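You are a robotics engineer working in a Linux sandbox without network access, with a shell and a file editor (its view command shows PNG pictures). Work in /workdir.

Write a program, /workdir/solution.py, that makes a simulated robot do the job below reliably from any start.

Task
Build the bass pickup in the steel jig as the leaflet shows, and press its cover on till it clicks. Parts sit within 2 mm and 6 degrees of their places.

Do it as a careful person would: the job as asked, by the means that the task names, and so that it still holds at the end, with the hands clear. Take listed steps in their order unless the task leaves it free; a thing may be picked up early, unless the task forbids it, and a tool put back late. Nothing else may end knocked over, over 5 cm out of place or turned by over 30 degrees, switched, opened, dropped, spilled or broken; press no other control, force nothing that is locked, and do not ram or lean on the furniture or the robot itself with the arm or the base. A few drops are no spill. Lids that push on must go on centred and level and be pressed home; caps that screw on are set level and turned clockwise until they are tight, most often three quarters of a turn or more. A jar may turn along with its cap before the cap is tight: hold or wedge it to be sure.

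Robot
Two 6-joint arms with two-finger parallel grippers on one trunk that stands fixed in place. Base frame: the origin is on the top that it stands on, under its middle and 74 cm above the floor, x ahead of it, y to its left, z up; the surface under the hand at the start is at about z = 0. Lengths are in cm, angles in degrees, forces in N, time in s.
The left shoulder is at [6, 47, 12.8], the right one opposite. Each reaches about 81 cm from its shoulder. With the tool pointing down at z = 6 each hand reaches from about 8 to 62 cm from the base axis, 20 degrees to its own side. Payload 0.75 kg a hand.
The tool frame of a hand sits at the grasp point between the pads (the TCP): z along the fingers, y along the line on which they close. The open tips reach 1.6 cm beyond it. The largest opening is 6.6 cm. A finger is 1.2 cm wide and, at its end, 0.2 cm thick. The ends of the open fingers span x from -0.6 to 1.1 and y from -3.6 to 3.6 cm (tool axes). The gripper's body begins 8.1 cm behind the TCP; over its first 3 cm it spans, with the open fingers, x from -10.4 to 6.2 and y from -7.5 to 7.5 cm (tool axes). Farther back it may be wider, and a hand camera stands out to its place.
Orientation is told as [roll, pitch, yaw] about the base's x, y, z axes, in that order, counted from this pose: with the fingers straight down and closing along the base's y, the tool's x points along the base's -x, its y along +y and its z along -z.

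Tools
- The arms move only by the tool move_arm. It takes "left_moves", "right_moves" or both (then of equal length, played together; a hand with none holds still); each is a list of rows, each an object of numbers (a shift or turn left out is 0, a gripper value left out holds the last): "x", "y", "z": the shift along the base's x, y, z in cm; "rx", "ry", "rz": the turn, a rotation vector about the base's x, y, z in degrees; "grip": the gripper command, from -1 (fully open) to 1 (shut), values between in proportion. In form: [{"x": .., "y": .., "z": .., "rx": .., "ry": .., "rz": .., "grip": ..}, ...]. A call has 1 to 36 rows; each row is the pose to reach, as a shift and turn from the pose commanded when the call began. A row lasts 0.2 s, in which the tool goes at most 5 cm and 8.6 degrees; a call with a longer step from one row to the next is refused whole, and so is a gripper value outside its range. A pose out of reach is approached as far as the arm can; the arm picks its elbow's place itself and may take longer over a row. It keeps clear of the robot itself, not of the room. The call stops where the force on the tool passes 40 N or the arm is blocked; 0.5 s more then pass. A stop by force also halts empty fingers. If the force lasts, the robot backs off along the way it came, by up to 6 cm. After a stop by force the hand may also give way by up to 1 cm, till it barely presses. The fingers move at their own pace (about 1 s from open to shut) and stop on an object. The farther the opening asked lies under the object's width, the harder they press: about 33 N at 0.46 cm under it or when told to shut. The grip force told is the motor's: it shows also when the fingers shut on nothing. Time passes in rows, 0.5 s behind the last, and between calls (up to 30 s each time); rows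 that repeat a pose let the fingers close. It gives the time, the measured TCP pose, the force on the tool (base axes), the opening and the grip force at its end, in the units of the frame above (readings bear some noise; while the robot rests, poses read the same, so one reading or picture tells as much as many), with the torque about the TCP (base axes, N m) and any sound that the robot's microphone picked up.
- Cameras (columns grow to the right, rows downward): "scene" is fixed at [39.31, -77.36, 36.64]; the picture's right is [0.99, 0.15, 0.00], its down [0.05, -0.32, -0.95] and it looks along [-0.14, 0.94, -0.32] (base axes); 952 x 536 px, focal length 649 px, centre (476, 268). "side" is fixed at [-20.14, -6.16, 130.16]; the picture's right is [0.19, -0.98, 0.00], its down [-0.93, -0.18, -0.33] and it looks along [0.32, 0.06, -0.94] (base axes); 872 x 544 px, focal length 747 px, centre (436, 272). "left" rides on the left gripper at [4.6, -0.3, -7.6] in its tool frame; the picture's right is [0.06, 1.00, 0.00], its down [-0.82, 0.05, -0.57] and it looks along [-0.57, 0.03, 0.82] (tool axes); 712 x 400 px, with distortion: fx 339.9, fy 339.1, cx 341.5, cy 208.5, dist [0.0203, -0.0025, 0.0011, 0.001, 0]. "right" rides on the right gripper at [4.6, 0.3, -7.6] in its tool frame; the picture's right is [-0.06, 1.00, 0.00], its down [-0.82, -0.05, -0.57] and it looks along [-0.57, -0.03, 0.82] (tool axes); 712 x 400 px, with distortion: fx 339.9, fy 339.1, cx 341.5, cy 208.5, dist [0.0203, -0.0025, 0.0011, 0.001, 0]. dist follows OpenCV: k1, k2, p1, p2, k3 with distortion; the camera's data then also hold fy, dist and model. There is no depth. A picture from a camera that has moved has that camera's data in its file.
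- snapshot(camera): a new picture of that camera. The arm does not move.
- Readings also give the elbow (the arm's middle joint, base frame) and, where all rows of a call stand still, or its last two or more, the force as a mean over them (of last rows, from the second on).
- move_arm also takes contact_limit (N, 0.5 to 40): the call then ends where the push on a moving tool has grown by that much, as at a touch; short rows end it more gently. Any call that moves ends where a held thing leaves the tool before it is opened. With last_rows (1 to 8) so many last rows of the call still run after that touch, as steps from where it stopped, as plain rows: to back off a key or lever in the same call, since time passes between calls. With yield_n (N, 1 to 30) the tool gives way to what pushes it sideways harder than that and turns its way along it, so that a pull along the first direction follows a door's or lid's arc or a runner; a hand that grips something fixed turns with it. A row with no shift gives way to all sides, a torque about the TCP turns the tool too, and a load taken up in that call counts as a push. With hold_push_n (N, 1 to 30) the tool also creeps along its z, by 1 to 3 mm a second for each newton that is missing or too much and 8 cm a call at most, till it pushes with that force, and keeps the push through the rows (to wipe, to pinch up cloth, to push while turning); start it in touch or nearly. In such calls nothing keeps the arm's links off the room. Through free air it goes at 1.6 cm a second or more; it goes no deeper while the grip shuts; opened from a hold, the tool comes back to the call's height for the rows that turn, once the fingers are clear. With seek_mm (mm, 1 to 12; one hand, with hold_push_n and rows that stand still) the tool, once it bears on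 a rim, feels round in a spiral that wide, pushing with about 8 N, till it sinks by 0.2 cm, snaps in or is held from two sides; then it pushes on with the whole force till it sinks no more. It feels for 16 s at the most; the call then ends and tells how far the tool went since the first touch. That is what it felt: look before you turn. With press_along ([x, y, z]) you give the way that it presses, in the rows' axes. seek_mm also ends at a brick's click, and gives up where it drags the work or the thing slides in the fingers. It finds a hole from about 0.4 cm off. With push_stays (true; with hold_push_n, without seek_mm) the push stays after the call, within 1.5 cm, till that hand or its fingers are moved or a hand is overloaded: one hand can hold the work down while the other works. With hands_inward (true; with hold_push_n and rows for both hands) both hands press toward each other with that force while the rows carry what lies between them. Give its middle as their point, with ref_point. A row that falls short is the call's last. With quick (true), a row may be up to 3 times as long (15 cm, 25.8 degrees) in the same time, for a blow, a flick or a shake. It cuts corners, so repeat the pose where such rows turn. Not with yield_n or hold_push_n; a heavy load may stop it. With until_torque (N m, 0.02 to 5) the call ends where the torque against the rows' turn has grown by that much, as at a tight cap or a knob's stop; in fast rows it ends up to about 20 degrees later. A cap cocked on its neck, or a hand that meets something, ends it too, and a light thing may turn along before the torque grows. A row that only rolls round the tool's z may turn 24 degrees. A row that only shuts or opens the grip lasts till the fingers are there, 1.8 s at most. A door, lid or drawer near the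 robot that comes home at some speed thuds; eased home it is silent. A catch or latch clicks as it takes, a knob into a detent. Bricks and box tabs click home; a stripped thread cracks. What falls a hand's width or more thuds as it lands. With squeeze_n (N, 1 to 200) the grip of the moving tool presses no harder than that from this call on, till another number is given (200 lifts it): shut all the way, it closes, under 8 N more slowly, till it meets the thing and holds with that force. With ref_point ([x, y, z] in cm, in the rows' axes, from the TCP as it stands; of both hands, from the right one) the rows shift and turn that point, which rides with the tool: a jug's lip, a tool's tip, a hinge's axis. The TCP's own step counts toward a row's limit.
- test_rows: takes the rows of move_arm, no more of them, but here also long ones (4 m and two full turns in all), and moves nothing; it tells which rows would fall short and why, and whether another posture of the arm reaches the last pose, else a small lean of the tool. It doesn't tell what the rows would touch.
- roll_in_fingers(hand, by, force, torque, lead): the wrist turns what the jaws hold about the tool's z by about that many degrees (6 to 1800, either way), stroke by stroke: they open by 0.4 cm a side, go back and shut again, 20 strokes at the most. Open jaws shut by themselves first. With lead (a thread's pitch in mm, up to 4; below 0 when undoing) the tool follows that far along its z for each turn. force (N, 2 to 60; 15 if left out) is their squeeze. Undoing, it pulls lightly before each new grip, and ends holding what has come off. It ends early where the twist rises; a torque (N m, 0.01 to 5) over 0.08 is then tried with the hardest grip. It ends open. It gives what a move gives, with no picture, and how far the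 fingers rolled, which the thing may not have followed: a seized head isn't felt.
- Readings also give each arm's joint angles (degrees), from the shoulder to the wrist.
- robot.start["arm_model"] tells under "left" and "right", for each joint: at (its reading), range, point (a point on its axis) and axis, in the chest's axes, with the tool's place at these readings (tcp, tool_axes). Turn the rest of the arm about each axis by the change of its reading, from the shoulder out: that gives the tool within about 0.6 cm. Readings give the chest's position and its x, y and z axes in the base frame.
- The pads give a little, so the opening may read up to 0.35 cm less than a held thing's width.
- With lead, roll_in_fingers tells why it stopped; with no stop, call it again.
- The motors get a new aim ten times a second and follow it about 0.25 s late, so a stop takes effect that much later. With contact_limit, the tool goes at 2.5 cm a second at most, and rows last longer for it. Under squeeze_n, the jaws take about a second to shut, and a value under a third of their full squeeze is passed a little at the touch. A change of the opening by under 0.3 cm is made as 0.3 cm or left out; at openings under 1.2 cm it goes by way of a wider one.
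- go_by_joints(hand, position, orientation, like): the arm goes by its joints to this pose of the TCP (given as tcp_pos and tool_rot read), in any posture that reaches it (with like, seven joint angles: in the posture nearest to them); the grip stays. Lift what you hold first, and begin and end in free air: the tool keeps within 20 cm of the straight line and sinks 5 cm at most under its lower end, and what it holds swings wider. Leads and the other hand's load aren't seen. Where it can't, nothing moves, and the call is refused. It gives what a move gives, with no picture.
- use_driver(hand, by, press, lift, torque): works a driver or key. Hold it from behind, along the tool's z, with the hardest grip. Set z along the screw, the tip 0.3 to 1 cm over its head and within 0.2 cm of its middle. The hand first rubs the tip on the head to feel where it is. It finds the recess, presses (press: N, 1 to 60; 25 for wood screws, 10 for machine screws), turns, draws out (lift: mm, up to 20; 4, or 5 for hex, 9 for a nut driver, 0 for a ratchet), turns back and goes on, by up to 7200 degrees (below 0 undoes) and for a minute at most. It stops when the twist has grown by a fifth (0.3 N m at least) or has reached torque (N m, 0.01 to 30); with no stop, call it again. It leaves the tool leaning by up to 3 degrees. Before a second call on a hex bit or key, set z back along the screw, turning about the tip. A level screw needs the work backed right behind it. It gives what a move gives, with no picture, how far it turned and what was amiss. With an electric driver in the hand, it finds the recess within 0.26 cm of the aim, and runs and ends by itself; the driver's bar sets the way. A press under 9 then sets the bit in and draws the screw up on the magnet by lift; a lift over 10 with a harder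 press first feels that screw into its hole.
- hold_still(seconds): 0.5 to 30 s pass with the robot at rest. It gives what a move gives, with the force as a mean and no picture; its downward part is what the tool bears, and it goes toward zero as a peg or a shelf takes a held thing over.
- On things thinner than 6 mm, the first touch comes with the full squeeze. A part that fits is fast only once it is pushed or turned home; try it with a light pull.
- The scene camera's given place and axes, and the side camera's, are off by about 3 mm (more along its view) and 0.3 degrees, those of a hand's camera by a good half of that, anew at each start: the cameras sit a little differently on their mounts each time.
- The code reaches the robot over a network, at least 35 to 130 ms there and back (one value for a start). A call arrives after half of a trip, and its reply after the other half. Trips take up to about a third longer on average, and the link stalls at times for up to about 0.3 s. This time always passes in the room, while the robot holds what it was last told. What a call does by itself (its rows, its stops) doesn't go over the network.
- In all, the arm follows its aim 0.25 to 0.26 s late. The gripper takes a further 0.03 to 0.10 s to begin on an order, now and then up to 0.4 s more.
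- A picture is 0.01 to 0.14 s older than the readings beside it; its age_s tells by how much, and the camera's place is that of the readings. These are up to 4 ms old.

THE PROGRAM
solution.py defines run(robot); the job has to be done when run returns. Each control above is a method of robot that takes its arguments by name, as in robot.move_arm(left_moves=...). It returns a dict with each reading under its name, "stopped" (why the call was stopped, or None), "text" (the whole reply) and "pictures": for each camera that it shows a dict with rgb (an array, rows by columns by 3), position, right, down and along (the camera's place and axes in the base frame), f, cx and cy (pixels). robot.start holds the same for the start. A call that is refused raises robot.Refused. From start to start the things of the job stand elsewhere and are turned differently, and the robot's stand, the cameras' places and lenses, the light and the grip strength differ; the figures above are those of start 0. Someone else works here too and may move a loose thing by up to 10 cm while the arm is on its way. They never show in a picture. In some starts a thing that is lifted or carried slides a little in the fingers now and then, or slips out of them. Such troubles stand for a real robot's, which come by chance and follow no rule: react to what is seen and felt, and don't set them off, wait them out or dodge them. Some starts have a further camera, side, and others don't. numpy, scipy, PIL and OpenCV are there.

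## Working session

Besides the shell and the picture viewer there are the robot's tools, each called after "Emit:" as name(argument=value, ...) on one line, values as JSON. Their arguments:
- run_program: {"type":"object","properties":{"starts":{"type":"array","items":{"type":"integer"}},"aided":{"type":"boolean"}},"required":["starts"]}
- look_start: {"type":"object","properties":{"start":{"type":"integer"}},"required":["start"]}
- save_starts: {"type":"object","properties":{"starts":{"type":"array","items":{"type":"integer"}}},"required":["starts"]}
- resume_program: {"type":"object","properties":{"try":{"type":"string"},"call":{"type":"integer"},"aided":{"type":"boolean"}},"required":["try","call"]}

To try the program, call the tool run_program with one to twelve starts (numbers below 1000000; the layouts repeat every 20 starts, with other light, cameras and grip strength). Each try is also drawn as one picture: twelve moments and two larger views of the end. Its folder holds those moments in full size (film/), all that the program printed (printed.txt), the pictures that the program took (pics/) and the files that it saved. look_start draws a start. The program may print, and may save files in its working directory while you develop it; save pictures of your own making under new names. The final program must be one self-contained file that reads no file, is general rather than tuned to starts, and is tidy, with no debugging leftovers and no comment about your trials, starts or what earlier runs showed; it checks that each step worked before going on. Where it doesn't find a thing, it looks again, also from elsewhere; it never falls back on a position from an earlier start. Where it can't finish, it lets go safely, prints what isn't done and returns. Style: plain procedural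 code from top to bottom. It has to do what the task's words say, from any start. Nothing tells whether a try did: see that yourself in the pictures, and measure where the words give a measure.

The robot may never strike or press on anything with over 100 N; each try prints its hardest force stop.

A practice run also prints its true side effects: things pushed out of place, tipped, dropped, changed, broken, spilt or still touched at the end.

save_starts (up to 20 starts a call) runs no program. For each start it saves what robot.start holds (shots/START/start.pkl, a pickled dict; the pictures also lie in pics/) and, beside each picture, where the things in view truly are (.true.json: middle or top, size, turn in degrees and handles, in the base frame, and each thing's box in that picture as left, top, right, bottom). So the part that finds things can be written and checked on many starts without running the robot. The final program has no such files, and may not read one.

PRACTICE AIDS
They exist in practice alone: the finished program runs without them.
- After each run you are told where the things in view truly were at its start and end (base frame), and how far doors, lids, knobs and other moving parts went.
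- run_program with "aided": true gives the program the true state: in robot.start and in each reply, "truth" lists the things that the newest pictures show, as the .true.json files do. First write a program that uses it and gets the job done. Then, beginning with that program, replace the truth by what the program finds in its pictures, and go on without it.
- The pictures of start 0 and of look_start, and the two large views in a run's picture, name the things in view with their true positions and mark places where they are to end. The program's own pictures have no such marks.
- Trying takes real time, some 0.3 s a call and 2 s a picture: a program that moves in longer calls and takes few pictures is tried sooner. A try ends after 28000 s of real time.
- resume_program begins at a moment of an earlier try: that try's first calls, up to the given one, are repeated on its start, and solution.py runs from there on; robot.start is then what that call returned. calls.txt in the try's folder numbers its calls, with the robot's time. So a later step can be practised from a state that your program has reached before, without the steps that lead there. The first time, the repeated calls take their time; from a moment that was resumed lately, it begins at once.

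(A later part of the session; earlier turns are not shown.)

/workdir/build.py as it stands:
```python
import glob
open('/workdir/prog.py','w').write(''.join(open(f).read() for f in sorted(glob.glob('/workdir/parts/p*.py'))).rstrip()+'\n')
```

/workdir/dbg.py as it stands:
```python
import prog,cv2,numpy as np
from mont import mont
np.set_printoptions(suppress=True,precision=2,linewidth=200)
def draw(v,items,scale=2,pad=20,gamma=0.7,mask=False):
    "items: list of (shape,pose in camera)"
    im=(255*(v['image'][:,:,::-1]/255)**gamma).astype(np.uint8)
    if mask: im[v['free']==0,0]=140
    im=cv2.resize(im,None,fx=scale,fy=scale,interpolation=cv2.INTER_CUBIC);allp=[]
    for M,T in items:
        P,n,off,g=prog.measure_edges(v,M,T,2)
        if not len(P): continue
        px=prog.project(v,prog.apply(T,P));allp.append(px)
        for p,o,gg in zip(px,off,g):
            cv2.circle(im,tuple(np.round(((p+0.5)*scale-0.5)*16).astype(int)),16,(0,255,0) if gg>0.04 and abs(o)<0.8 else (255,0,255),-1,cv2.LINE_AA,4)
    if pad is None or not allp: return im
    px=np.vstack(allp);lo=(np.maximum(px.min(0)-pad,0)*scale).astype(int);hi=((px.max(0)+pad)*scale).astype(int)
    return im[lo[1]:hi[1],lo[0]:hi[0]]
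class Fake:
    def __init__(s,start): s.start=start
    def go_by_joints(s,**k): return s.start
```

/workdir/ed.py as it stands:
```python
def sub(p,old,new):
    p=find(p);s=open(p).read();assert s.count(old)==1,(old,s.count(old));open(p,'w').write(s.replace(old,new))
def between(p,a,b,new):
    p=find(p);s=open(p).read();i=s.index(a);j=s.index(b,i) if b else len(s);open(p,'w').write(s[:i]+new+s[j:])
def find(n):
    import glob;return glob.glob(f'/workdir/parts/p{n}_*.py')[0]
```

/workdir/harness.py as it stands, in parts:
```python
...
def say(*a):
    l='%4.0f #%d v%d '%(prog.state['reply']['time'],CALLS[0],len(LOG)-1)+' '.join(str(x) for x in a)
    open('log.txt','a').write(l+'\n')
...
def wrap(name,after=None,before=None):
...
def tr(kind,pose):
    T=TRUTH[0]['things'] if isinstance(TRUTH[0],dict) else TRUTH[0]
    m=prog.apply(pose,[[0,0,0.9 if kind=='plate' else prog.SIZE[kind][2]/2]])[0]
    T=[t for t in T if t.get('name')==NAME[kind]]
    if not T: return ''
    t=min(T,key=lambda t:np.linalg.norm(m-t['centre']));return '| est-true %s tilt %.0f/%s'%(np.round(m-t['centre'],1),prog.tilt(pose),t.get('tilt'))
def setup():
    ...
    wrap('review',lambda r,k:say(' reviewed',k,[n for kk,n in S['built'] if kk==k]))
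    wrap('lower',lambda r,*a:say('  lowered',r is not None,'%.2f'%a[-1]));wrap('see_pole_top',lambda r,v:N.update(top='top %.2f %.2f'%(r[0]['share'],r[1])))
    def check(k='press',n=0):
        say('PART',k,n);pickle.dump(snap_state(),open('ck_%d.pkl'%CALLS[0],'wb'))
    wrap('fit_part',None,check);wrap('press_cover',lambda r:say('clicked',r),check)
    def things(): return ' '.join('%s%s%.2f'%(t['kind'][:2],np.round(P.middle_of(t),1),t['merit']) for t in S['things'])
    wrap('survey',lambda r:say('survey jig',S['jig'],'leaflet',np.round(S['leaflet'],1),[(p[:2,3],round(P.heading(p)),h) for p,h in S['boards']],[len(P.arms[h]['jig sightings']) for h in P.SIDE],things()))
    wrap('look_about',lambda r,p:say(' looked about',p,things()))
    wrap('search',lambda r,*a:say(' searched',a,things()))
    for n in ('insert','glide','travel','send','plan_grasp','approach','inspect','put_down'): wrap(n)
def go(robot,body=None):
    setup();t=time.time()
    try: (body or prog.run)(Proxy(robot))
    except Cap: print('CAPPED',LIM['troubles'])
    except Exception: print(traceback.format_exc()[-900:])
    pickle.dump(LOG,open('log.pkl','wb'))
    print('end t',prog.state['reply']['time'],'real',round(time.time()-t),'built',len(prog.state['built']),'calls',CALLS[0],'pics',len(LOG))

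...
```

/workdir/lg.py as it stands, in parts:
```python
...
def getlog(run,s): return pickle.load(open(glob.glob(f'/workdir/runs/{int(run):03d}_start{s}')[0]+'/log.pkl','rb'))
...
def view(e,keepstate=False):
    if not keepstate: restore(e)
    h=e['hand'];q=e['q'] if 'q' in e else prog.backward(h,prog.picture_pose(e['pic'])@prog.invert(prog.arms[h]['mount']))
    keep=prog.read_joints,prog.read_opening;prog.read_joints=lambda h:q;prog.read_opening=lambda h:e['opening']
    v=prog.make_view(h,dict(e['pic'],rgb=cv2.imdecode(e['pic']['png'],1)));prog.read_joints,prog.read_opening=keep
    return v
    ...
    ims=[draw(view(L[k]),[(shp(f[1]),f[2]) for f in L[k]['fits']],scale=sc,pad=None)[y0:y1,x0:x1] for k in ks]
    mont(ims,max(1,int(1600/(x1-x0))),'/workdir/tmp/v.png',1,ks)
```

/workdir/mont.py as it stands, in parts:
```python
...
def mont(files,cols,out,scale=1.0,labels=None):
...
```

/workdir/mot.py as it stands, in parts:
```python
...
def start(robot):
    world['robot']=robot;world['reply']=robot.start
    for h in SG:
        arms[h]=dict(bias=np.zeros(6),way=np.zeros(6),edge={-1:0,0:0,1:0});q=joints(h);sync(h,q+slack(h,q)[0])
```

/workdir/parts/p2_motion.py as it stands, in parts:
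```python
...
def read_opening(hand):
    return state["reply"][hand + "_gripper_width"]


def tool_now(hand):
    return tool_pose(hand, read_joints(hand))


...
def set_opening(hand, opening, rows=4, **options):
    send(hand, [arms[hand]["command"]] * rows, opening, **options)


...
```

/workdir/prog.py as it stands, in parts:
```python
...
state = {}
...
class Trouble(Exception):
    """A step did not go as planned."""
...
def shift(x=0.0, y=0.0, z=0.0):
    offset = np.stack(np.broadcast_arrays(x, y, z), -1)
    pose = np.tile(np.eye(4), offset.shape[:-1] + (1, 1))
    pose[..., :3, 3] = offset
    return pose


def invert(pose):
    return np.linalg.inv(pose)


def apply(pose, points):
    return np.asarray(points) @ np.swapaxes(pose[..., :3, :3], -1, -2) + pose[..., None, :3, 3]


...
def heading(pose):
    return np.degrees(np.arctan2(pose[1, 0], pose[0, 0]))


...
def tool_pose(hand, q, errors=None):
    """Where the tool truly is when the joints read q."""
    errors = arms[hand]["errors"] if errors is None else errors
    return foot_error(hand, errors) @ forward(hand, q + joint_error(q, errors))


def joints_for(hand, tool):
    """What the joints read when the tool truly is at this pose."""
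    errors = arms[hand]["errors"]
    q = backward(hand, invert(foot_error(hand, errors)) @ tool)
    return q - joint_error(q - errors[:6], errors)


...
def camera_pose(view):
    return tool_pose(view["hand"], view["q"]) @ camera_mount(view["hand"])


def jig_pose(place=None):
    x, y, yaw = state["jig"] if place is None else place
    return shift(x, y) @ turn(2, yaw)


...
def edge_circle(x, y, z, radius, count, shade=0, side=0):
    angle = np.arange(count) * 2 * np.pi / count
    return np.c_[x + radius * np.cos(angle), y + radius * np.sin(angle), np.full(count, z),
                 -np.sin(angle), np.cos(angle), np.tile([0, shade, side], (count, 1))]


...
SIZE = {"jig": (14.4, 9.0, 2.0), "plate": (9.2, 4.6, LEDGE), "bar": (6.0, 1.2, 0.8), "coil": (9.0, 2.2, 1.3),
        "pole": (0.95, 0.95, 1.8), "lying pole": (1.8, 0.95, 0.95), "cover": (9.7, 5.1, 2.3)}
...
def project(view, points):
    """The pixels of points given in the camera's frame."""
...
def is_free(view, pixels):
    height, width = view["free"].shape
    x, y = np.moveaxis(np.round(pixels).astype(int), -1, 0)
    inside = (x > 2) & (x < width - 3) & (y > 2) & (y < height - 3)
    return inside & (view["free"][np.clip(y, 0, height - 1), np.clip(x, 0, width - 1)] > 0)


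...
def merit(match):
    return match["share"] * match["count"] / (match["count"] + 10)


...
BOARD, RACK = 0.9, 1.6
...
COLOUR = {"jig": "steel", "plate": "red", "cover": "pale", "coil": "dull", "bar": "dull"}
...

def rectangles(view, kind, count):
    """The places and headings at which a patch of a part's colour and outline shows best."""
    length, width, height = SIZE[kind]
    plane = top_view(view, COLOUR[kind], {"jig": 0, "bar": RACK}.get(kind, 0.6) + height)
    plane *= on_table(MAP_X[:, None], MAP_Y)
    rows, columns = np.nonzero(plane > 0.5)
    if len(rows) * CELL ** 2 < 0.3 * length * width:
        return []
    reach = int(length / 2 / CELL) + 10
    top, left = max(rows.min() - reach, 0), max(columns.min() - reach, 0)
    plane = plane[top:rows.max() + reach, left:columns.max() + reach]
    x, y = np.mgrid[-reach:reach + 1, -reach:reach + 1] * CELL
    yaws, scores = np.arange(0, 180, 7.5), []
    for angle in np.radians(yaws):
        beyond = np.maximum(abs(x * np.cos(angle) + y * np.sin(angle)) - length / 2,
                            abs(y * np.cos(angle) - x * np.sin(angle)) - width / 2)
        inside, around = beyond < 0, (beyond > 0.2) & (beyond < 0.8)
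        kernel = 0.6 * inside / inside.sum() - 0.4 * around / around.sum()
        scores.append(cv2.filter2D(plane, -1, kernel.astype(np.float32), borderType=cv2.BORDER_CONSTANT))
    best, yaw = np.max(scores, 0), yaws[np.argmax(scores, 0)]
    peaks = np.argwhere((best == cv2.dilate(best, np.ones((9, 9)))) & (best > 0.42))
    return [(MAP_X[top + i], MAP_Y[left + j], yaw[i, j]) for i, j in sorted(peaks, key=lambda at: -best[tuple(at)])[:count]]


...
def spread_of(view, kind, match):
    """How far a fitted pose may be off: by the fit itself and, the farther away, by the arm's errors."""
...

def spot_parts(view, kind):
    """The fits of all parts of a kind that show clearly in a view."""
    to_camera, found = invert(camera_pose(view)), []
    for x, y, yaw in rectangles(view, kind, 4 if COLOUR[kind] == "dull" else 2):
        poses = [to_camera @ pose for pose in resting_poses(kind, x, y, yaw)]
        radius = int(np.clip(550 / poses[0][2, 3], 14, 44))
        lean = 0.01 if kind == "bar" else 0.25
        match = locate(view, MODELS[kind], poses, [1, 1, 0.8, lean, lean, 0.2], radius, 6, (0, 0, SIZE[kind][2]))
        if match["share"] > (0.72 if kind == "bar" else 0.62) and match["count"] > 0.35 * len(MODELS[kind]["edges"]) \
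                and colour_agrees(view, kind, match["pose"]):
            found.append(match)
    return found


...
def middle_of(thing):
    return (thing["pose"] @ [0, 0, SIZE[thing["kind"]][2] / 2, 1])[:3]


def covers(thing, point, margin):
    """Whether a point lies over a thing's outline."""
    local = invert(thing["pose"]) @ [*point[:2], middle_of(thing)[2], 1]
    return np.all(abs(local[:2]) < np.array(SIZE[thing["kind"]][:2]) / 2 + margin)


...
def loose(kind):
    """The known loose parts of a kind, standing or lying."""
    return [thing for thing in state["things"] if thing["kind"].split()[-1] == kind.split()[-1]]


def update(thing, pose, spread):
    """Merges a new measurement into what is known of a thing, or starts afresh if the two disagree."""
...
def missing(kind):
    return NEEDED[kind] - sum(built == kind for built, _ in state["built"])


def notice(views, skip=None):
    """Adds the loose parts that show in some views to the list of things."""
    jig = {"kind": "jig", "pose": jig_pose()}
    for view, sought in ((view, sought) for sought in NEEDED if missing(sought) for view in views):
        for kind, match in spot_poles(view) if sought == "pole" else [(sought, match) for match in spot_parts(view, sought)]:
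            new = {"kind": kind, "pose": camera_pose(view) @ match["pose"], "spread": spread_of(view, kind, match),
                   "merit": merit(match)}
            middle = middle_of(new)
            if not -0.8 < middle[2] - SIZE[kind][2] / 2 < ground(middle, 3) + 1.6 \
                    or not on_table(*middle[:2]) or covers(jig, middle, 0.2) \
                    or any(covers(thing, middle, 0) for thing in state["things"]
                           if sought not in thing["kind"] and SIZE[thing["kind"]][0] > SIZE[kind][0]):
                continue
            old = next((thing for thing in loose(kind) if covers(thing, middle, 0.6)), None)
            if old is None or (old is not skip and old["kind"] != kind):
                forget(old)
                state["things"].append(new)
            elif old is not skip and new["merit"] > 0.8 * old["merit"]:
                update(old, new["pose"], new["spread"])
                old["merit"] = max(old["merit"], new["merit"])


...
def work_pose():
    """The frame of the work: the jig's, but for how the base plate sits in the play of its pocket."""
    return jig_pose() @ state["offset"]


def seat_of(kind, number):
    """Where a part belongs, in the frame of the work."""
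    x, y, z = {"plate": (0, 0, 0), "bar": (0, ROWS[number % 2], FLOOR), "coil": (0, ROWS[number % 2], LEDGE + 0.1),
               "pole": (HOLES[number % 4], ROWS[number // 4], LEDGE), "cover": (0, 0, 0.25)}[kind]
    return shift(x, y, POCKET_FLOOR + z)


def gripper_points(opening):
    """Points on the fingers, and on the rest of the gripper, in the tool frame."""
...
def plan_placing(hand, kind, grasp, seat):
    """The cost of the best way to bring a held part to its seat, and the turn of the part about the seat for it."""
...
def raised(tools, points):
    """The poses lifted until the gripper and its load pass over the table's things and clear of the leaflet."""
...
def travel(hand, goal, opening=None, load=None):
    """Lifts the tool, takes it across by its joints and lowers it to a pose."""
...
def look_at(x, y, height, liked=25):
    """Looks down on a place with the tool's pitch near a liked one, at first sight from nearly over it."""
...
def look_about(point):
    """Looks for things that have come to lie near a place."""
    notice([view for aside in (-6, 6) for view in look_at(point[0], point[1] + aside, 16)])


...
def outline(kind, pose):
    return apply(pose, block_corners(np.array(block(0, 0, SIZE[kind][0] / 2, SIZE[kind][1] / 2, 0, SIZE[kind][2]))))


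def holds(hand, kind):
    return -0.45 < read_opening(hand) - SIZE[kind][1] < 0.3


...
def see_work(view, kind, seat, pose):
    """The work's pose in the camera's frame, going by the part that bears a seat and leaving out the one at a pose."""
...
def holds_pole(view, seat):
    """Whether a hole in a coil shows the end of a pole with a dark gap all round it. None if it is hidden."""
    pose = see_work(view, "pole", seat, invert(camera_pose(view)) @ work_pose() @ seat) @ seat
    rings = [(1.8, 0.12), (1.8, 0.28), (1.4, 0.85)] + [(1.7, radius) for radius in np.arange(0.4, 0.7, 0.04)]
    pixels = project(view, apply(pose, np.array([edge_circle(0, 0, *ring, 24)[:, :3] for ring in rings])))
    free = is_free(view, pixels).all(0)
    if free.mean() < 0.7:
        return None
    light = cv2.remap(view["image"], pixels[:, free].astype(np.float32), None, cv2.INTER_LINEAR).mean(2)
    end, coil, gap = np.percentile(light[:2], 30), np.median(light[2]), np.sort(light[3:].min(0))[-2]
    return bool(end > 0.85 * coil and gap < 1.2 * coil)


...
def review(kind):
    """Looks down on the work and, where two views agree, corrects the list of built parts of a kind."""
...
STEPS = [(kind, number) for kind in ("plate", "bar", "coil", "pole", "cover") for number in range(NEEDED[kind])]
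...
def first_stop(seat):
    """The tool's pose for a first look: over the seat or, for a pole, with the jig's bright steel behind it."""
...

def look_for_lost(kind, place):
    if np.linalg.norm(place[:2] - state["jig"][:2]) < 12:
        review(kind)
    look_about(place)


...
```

```bash
cd /workdir; cat > t56.py <<'E'
from lg import *
P=prog
L=getlog(sys.argv[1],sys.argv[2]);ims=[]
for k in map(int,sys.argv[3:]):
    v=view(L[k]);pts=[]
    for n in range(8):
        seat=P.seat_of('pole',n)
        pose = P.see_work(v, "pole", seat, P.invert(P.camera_pose(v)) @ P.work_pose() @ seat) @ seat
        rings = [(1.8, 0.12), (1.8, 0.28), (1.4, 0.85)] + [(1.7, radius) for radius in np.arange(0.4, 0.7, 0.04)]
        pixels = P.project(v, P.apply(pose, np.array([P.edge_circle(0, 0, *ring, 24)[:, :3] for ring in rings])))
        free = P.is_free(v, pixels).all(0)
        if free.mean()<0.7: continue
        light = cv2.remap(v["image"], pixels[:, free].astype(np.float32), None, cv2.INTER_LINEAR).mean(2)
        end, coil, gap = np.percentile(light[:2], 30), np.median(light[2]), np.sort(light[3:].min(0))[-2]
        print(k,n,'end %.2f gap %.2f coil %.0f'%(end/coil,gap/coil,coil));pts.append(pixels[2])
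    pts=np.vstack(pts);lo=np.maximum(pts.min(0)-15,0).astype(int);hi=(pts.max(0)+15).astype(int)
    im=(255*(v['image'][lo[1]:hi[1],lo[0]:hi[0],::-1]/255)**0.7).astype(np.uint8)
    ims.append(cv2.resize(im,None,fx=3,fy=3,interpolation=cv2.INTER_CUBIC))
mont(ims,len(ims),'tmp/v.png',1,sys.argv[3:])
E
python3 t56.py 41 68 130 131 132
```

```text
130 0 end 2.75 gap 0.94 coil 55
130 1 end 3.36 gap 0.93 coil 59
130 2 end 3.24 gap 0.88 coil 78
130 3 end 2.45 gap 0.89 coil 104
130 4 end 2.44 gap 1.17 coil 26
130 5 end 2.17 gap 1.12 coil 38
130 6 end 3.06 gap 0.96 coil 73
130 7 end 2.35 gap 0.68 coil 108
131 0 end 3.03 gap 0.99 coil 62
131 1 end 3.03 gap 1.00 coil 61
131 2 end 2.97 gap 1.00 coil 59
131 3 end 2.84 gap 1.03 coil 58
131 4 end 3.09 gap 1.02 coil 60
131 5 end 3.13 gap 1.05 coil 58
131 6 end 3.05 gap 1.03 coil 57
131 7 end 2.99 gap 1.39 coil 56
132 0 end 3.14 gap 1.00 coil 54
132 1 end 3.05 gap 0.98 coil 54
132 2 end 2.94 gap 0.97 coil 53
132 3 end 2.86 gap 1.03 coil 52
132 4 end 3.18 gap 1.06 coil 52
132 5 end 3.11 gap 1.04 coil 52
132 6 end 3.09 gap 1.09 coil 50
132 7 end 3.02 gap 1.31 coil 49
```

View /workdir/tmp/v.png

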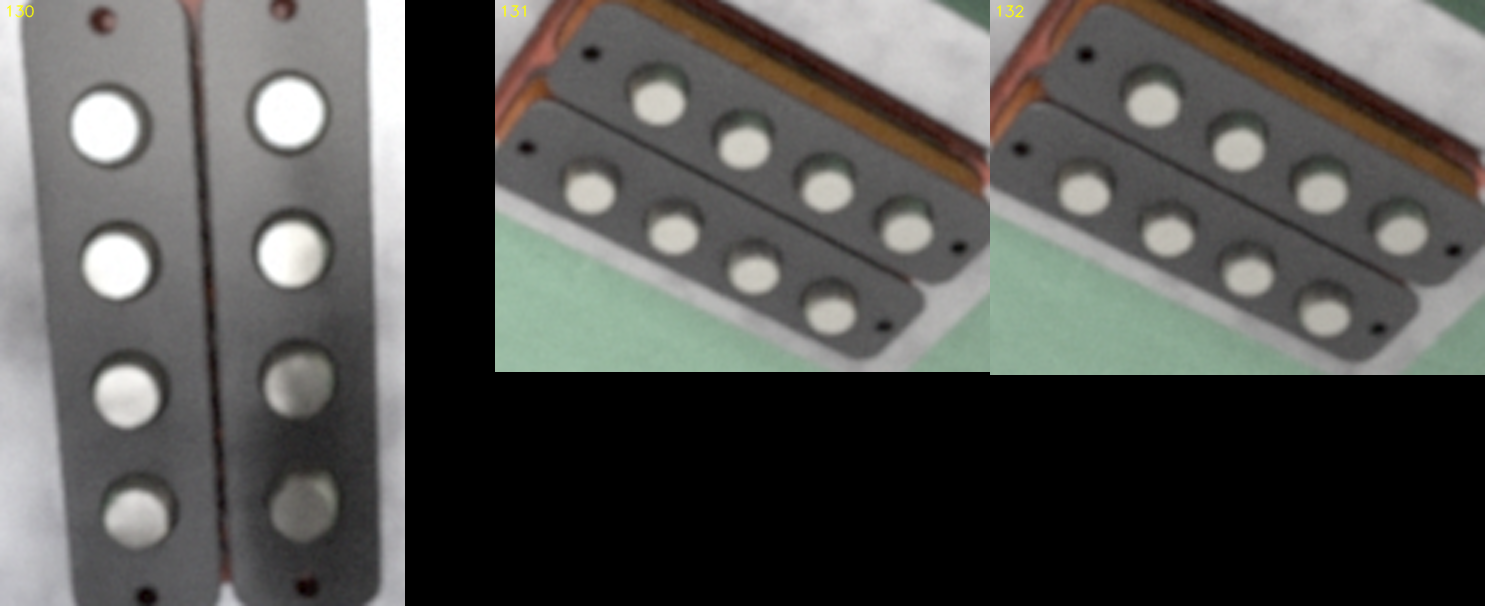

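```bash
cd /workdir; cat > e6.py <<'E'
from ed import *
sub(7,'return bool(end > 0.85 * coil and gap < 1.2 * coil)','return bool(end > 0.85 * coil and gap < max(1.2 * coil, (coil + end) / 2))')
E
python3 e6.py; python3 build.py; for f in $(grep -l "left the tool\|slipped out" runs/0[2-4]*/log.txt); do echo "== $f"; grep -B2 -m1 "left the tool\|slipped out" $f | sed 's/off \[[^]]*\]//; s/  */ /g; s/est-true/e-t/' | cut -c1-130; tail -2 $(dirname $f)/printed.txt | head -1 | cut -c1-80; done; ls -d runs/0[2-4]* | wc -l
```

```text
== runs/022_start0/log.txt
1297 #794 v206 settle mm [-5.2 2.5 -1.1] [-0.4 0.3 0.4]
1297 #795 v207 aim side 0.55 h 1.63 work [ 0.2 0.8 -0.6] sh 0.52/223 | e-t [-0.5 -0. 0.4] tilt 1/22 F [14.6, 10.7, 5.4]
1297 #796 v207 REPLY move_arm stopped in row 4 (right hand): the held thing left the tool; the commanded pose is now the measured 
Not done: pole 7, pole 8, cover 1
== runs/022_start3/log.txt
 375 #222 v67 settle mm [-0. -0.9 2. ] [-0.4 -0.1 -0.4]
 377 #223 v67 picked left w 2.14 pinch [-0.89 0. 0.71] axis [ 0.01 0. -1. ] q [ 72. 23. 92. 6. 60. 160.]
 377 #224 v67 REPLY move_arm stopped in row 7 (left hand): the held thing left the tool; the commanded pose is now the measured on
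Not done: coil 1, coil 2, pole 1, pole 2, pole 3, pole 4, pole 5, pole 6, pole 7
== runs/032_start13/log.txt
 137 #66 v24 settle mm [-0.2 -0.3 0.4] [-0.1 0. -0. ]
 138 #67 v24 picked left w 4.52 pinch [-4.03 0. 0.61] axis [ 0.14 0. -0.99] q [ 31. -7. 141. 10. 44. -65.]
 138 #68 v24 REPLY move_arm stopped in row 6 (left hand): the held thing left the tool; the commanded pose is now the measured one
The pickup is built and its cover has clicked home.
== runs/033_start22/log.txt
 334 #167 v56 settle mm [-0.1 0. 0.9] [ 0.2 -0.1 0.1]
 336 #168 v56 picked left w 2.15 pinch [-1. 0. 0.81] axis [-0. 0. -1.] q [ 32. 29. 86. 2. 67. 138.]
 336 #169 v56 REPLY move_arm stopped in row 12 (left hand): the held thing left the tool; the commanded pose is now the measured o
The pickup is built and its cover has clicked home.
== runs/040_start47/log.txt
 184 #85 v31 settle mm [-0.4 0.3 -0.2] [-0.2 -0.1 0. ]
 186 #86 v31 picked left w 4.52 pinch [-4.04 0. 0.62] axis [ 0. 0. -1.] q [ 37. 30. 85. 3. 65. 145.]
 186 #87 v31 REPLY move_arm stopped in row 7 (left hand): the held thing left the tool; the commanded pose is now the measured one
The pickup is built and its cover has clicked home.
== runs/041_start64/log.txt
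 748 #391 v117 settle mm [0.6 0.2 0.2] [-0.3 -0. -0.1]
 750 #392 v117 picked right w 4.99 pinch [-3.26 0. 1.38] axis [-0. 0. -1.] q [ 58. 2. 126. 3. 52. 55.]
 750 #393 v117 REPLY move_arm stopped in row 7 (right hand): the held thing left the tool; the commanded pose is now the measured 
The pickup is built and its cover has clicked home.
81
```

```bash
cd /workdir; for r in 033_start34 027_start8; do echo == $r; grep -B3 -A6 -m1 "TROUBLE" runs/$r/log.txt | sed 's/off \[[^]]*\]//; s/  */ /g; s/est-true/e-t/' | cut -c1-170; done; grep -h "heard\|REPLY" runs/0[2-4]*/log.txt | grep -v "left the tool" | sed 's/^.*REPLY//' | sort | uniq -c | sort -rn | head
```

```text
== 033_start34
 391 #194 v67 again 0.06 pole [33.35 -1.12 1.91] sh 0.00/0 | e-t [-0.2 0.1 0.1] tilt 0/0
 394 #196 v68 again inf pole [33.35 -1.12 1.91] sh 0.00/0 | e-t [-4. -2. 0.1] tilt 0/0
 404 #200 v70 looked about [33.35 -1.12 1.91] co[ 34.9 -12.5 2.3]0.95 ba[28.5 44.6 -0.2]0.63 po[24.2 -9.7 1.8]0.93 po[ 28.4 -11. 1.8]0.95 po[37.2 1. 1.8]0.95 po[ 13.9 -11
 404 #200 v70 TROUBLE in approach the pole is not where it was
 404 #200 v70 PART pole 0
 409 #202 v71 again 0.17 pole [ 13.94 -10.93 0.97] sh 0.00/0 | e-t [-0.2 -0.1 0.1] tilt 0/0
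 412 #204 v72 again 0.02 pole [ 13.94 -10.91 0.98] sh 0.00/0 | e-t [-0.2 -0.1 0.1] tilt 0/0
 421 #209 v72 settle mm [0.4 0.2 1. ] [ 0.1 0. -0. ]
 423 #210 v72 picked left w 0.81 pinch [-0.05 0. 1.29] axis [-0.41 0. -0.91] q [74. 49. 54. 25. 72. 95.]
 428 #212 v73 held mm [ 0.4 -0. -0. ] deg [-0. -0. 0.] sh 0.64/53 pinch [-0.08 0. 1.29] w 0.81
== 027_start8
 368 #188 v60 PART pole 0
 374 #191 v61 again inf pole [36.3 -5.04 1.85] sh 0.00/0 | e-t [-0. -0.1 0.1] tilt 0/0
 393 #198 v63 looked about [36.3 -5.04 1.85] co[ 38. -12.7 2.3]0.94 ba[48.9 4.3 0.1]0.63 po[ 24.4 -23. 1. ]0.93 po[ 18.8 -21.3 1. ]0.91 po[ 21.7 -15.8 2. ]0.93 po[ 32.1 -
 393 #198 v63 TROUBLE in approach the pole is not where it was
 393 #198 v63 PART pole 0
 397 #200 v64 again inf pole [37.56 -4.59 1.8 ] sh 0.00/0 | e-t [ 1.3 0.3 -0. ] tilt 0/0
 403 #204 v66 looked about [37.56 -4.59 1.8 ] co[ 38. -12.7 2.3]0.94 ba[48.9 4.3 0.1]0.63 po[ 24.4 -23. 1. ]0.93 po[ 18.8 -21.3 1. ]0.91 po[ 21.7 -15.8 2. ]0.93 po[ 32.1 
 403 #204 v66 TROUBLE in approach the pole is not where it was
 403 #204 v66 PART pole 0
 407 #206 v67 again 0.07 pole [ 32.12 -12.19 1.98] sh 0.00/0 | e-t [ 0. -0.2 0.2] tilt 0/0
      1 1314 #772 v217 PUSH 22 ['stopped', 'text', 'time', 'left_tcp_pos', 'left_tool_rot', 'left_force', 'left_mean force', 'left_ft_torque', 'left_gripper_width', 'left_grip_force', 'left_joint angles', 'left_elbow', 'right_tcp_pos', 'right_tool_rot', 'right_force', 'right_mean force', 'right_ft_torque', 'right_gripper_width', 'right_grip_force', 'right_joint angles', 'right_elbow', "left joints allow a turn about the tool's z of", 'chest position', 'chest axes', 'heard', 'truth', 'pictures'] time: 1319.1 / left_tcp_pos: [35.16, 8.13, 5.91] / left_tool_rot: [-1.5, 0.8, 89.3] / left_force: [-2.7, 4.2, 25.7] / left_mean force: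 [-1.92, 2.83, 22.35] / left_ft_torque: [0.47, 0.36, 0.04] / left_gripper_width: 0.0 / left_grip_force: 24.2 / left_joint angles: [53.4, 29.2, 0.0, 80.6, -0.7, 68.6, 143.0] / left_elbow: [17.79, 31.11, 36.11] / right_tcp_pos: [20.09, -40.6, 21.79] / right_tool_rot: [1.4, 20.1, 1.1] / right_force: [-0.1, -0.2, 0.8] / right_mean force: [0.73, 0.37, -0.09] / right_ft_torque: [0.0, -0.04, 0.01] / right_gripper_width: 6.59 / right_grip_force: 0.1 / right_joint angles: [16.1, -26.7, 0.0, 120.0, 6.7, 105.7, 15.9] / right_elbow: [-1.79, -49.3, 42.3] / left joints allow a turn about the tool's z of: [310.0, -30.0] / chest position: [-0.0, 0.0, 12.79] / chest axes: [[1.0, 0.0, 0.0003], [0.0, 1.0, 0.0001], [-0.0003, -0.0001, 1.0]] / heard: snap
      1 1014 #550 v155 PUSH 22 ['stopped', 'text', 'time', 'left_tcp_pos', 'left_tool_rot', 'left_force', 'left_mean force', 'left_ft_torque', 'left_gripper_width', 'left_grip_force', 'left_joint angles', 'left_elbow', 'right_tcp_pos', 'right_tool_rot', 'right_force', 'right_mean force', 'right_ft_torque', 'right_gripper_width', 'right_grip_force', 'right_joint angles', 'right_elbow', "left joints allow a turn about the tool's z of", 'chest position', 'chest axes', 'heard', 'truth', 'pictures'] time: 1018.9 / left_tcp_pos: [29.87, 8.31, 6.02] / left_tool_rot: [1.8, 2.6, 94.6] / left_force: [-2.1, 6.3, 24.3] / left_mean force: [-1.24, 4.69, 22.83] / left_ft_torque: [0.54, 0.38, -0.03] / left_gripper_width: 0.0 / left_grip_force: 23.7 / left_joint angles: [57.1, 23.5, 0.0, 90.0, 3.1, 65.0, 150.3] / left_elbow: [15.51, 32.39, 37.91] / right_tcp_pos: [21.1, -40.83, 21.56] / right_tool_rot: [0.2, 17.4, 1.7] / right_force: [2.8, 0.6, 0.1] / right_mean force: [2.76, 1.14, 0.0] / right_ft_torque: [-0.04, -0.11, -0.01] / right_gripper_width: 6.59 / right_grip_force: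 0.0 / right_joint angles: [16.6, -26.3, 0.0, 119.6, 4.8, 103.5, 15.3] / right_elbow: [-1.61, -49.31, 42.31] / left joints allow a turn about the tool's z of: [320.0, -20.0] / chest position: [-0.0, -0.02, 12.82] / chest axes: [[1.0, 0.0, 0.0002], [0.0, 1.0, 0.0001], [-0.0002, -0.0001, 1.0]] / heard: snap
      1  992 #541 v163 PUSH 22 ['stopped', 'text', 'time', 'left_tcp_pos', 'left_tool_rot', 'left_force', 'left_mean force', 'left_ft_torque', 'left_gripper_width', 'left_grip_force', 'left_joint angles', 'left_elbow', 'right_tcp_pos', 'right_tool_rot', 'right_force', 'right_mean force', 'right_ft_torque', 'right_gripper_width', 'right_grip_force', 'right_joint angles', 'right_elbow', "left joints allow a turn about the tool's z of", 'chest position', 'chest axes', 'heard', 'truth', 'pictures'] time: 996.3 / left_tcp_pos: [20.02, 3.43, 6.08] / left_tool_rot: [1.8, 1.7, 89.6] / left_force: [0.0, 6.0, 25.5] / left_mean force: [-0.03, 4.36, 22.38] / left_ft_torque: [0.61, 0.22, -0.05] / left_gripper_width: 0.0 / left_grip_force: 25.8 / left_joint angles: [71.2, 24.3, 0.0, 88.6, 2.5, 66.1, 159.8] / left_elbow: [11.69, 30.21, 37.68] / right_tcp_pos: [20.71, -40.6, 21.42] / right_tool_rot: [0.9, 17.3, 1.2] / right_force: [0.4, -0.1, 0.2] / right_mean force: [1.08, -0.14, 0.32] / right_ft_torque: [0.01, -0.09, 0.01] / right_gripper_width: 6.6 / right_grip_force: 0.1 / right_joint angles: [16.7, -27.1, 0.0, 120.4, 5.6, 103.2, 16.1] / right_elbow: [-2.0, -49.39, 42.2] / left joints allow a turn about the tool's z of: [330.0, -10.0] / chest position: [0.0, -0.0, 12.82] / chest axes: [[1.0, 0.0, 0.0002], [0.0, 1.0, 0.0], [-0.0002, 0.0, 1.0]] / heard: snap
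      1  861 #466 v143 PUSH 22 ['stopped', 'text', 'time', 'left_tcp_pos', 'left_tool_rot', 'left_force', 'left_mean force', 'left_ft_torque', 'left_gripper_width', 'left_grip_force', 'left_joint angles', 'left_elbow', 'right_tcp_pos', 'right_tool_rot', 'right_force', 'right_mean force', 'right_ft_torque', 'right_gripper_width', 'right_grip_force', 'right_joint angles', 'right_elbow', "right joints allow a turn about the tool's z of", 'chest position', 'chest axes', 'heard', 'truth', 'pictures'] time: 865.2 / left_tcp_pos: [20.64, 40.73, 21.71] / left_tool_rot: [-0.2, 17.9, -0.9] / left_force: [0.4, -0.9, -0.3] / left_mean force: [0.07, 0.01, 0.14] / left_ft_torque: [0.04, 0.0, 0.02] / left_gripper_width: 6.56 / left_grip_force: 0.1 / left_joint angles: [16.8, -26.8, 0.0, 119.8, 5.2, 104.3, 16.4] / left_elbow: [-1.91, 49.39, 42.3] / right_tcp_pos: [25.19, -1.25, 5.56] / right_tool_rot: [-2.2, -1.5, 92.8] / right_force: [-3.6, -8.7, 25.5] / right_mean force: [-1.52, -4.26, 22.46] / right_ft_torque: [-0.7, 0.26, -0.06] / right_gripper_width: 0.0 / right_grip_force: 23.5 / right_joint angles: [67.8, 30.9, 0.0, 78.5, -1.5, 68.3, -24.5] / right_elbow: [13.71, -28.0, 35.51] / right joints allow a turn about the tool's z of: [200.0, -150.0] / chest position: [-0.01, -0.0, 12.79] / chest axes: [[1.0, 0.0, 0.0002], [0.0, 1.0, 0.0], [-0.0002, 0.0, 1.0]] / heard: snap
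```

```bash
cd /workdir; cat > e6.py <<'E'
from ed import *
sub(4,'''def rectangles(view, kind, count):
''','''def rectangles(view, kind, count, level):
''')
sub(4,'''{"jig": 0, "bar": RACK}.get(kind, 0.6) + height)
''','''level + {"jig": 0, "bar": RACK}.get(kind, 0.6) + height)
''')
sub(4,'''def spot_parts(view, kind):
    """The fits of all parts of a kind that show clearly in a view."""
''','''def spot_parts(view, kind, level=0):
    """The fits of all parts of a kind that show clearly in a view, on the table or at a level over it."""
''')
sub(4,'''4 if COLOUR[kind] == "dull" else 2):
        poses = [to_camera @ pose for pose''','''4 if COLOUR[kind] == "dull" else 2, level):
        poses = [to_camera @ shift(z=level) @ pose for pose''')
sub(4,'''        lean = 0.01 if kind == "bar" else 0.25
''','''        lean = 0.01 if kind == "bar" and not level else 0.25
''')
sub(4,'''def notice(views, skip=None):
    """Adds the loose parts that show in some views to the list of things."""
    jig = {"kind": "jig", "pose": jig_pose()}
''','''def as_thing(view, kind, match):
    return {"kind": kind, "pose": camera_pose(view) @ match["pose"], "spread": spread_of(view, kind, match),
            "merit": merit(match)}


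def over_jig(point, margin):
    return covers({"kind": "jig", "pose": jig_pose()}, point, margin)


def notice(views, skip=None):
    """Adds the loose parts that show in some views to the list of things."""
''')
sub(4,'''            new = {"kind": kind, "pose": camera_pose(view) @ match["pose"], "spread": spread_of(view, kind, match),
                   "merit": merit(match)}
''','''            new = as_thing(view, kind, match)
''')
sub(4,'covers(jig, middle, 0.2)','over_jig(middle, 0.2)')
sub(7,'''def look_for_lost(kind, place):
    if np.linalg.norm(place[:2] - state["jig"][:2]) < 12:
        review(kind)
    look_about(place)
''','''def look_over_jig(kind):
    """Looks for a part that has come to lie on the jig or on the work, out of its seat."""
    views = [view for aside in (-4, 4) for view in look_at(state["jig"][0], state["jig"][1] + aside, 14)]
    things = [as_thing(view, kind, match) for view in views for level in (1, 2.2, 3.4) for match in spot_parts(view, kind, level)]
    known = [middle_of({"kind": kind, "pose": work_pose() @ seat_of(*step)}) for step in state["built"] if step[0] == kind]
    for thing in sorted(things, key=lambda thing: -thing["merit"]):
        middle = middle_of(thing)
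        if over_jig(middle, 2) and middle[2] > 1.2 and all(np.linalg.norm(middle - other) > 0.8 for other in known):
            state["things"].append(dict(thing, lean=0.1))
            update(state["things"][-1], thing["pose"], thing["spread"])
            return


def look_for_lost(kind, place):
    if over_jig(place, 7):
        review(kind)
        if kind != "pole" and len(loose(kind)) < missing(kind):
            look_over_jig(kind)
    look_about(place)
''')
E
python3 e6.py; python3 build.py
cat >> harness.py <<'E'

def inject(kinds,seed,once=True):
    "drops each part of these kinds once on the way to its seat"
    P=prog;S=P.state;real=P.insert;done=set();rng=np.random.default_rng(seed)
    def insert(seat):
        hand,kind,grasp=S['held'];key=(kind,len(S['built']))
        if key in done or not (kind in kinds or key in kinds): return real(seat)
        done.add(key)
        s=seat@P.plan_placing(hand,kind,grasp,P.work_pose()@seat)[1]
        goal=P.first_stop(s);start=P.tool_now(hand);d=(start-goal)[:3,3]*[1,1,0];L=np.linalg.norm(d)
        back=rng.uniform(0,1)**1.3*(3 if kind=='pole' else 8);share=min(back/L,0.9)
        q=P.joints_for(hand,goal)*(1-share)+P.joints_for(hand,start)*share
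        load=P.outline(kind,P.invert(grasp))
        at=P.raised(P.tool_pose(hand,q)[None],np.vstack(P.gripper_points(P.read_opening(hand))+(load,)))[0]
        P.travel(hand,at,load=load);P.set_opening(hand,min(P.SIZE[kind][1]+1.0,6.6));P.set_opening(hand,0)
        say('INJECTED',kind,'back %.1f'%back)
        if P.holds(hand,kind): return real(seat)
        raise P.Trouble('dropped the '+kind)
    P.insert=insert
E
python3 - <<'E'
import re
s=open('/workdir/harness.py').read()
s=s.replace("    wrap('search',","    wrap('look_over_jig',lambda r,k:say(' over jig',k,[(P.middle_of(t),round(P.heading(t['pose'])),round(t['merit'],2),tr(k,t['pose'])) for t in S['things'] if 'lean' in t]))\n    wrap('search',")
open('/workdir/harness.py','w').write(s)
E
cat > solution.py <<'E'
import sys;sys.path.insert(0,'/workdir')
import harness,prog,numpy as np
def run(robot):
    seed=int(abs(robot.start['left_tcp_pos'][0]*1000+robot.start['right_tcp_pos'][1]*77777))
    harness.inject(('plate','bar','coil'),seed)
    prog.STEPS[5:]=[]
    prog.press_cover=lambda:False
    harness.go(robot)
E
```

```text
(no output)
```

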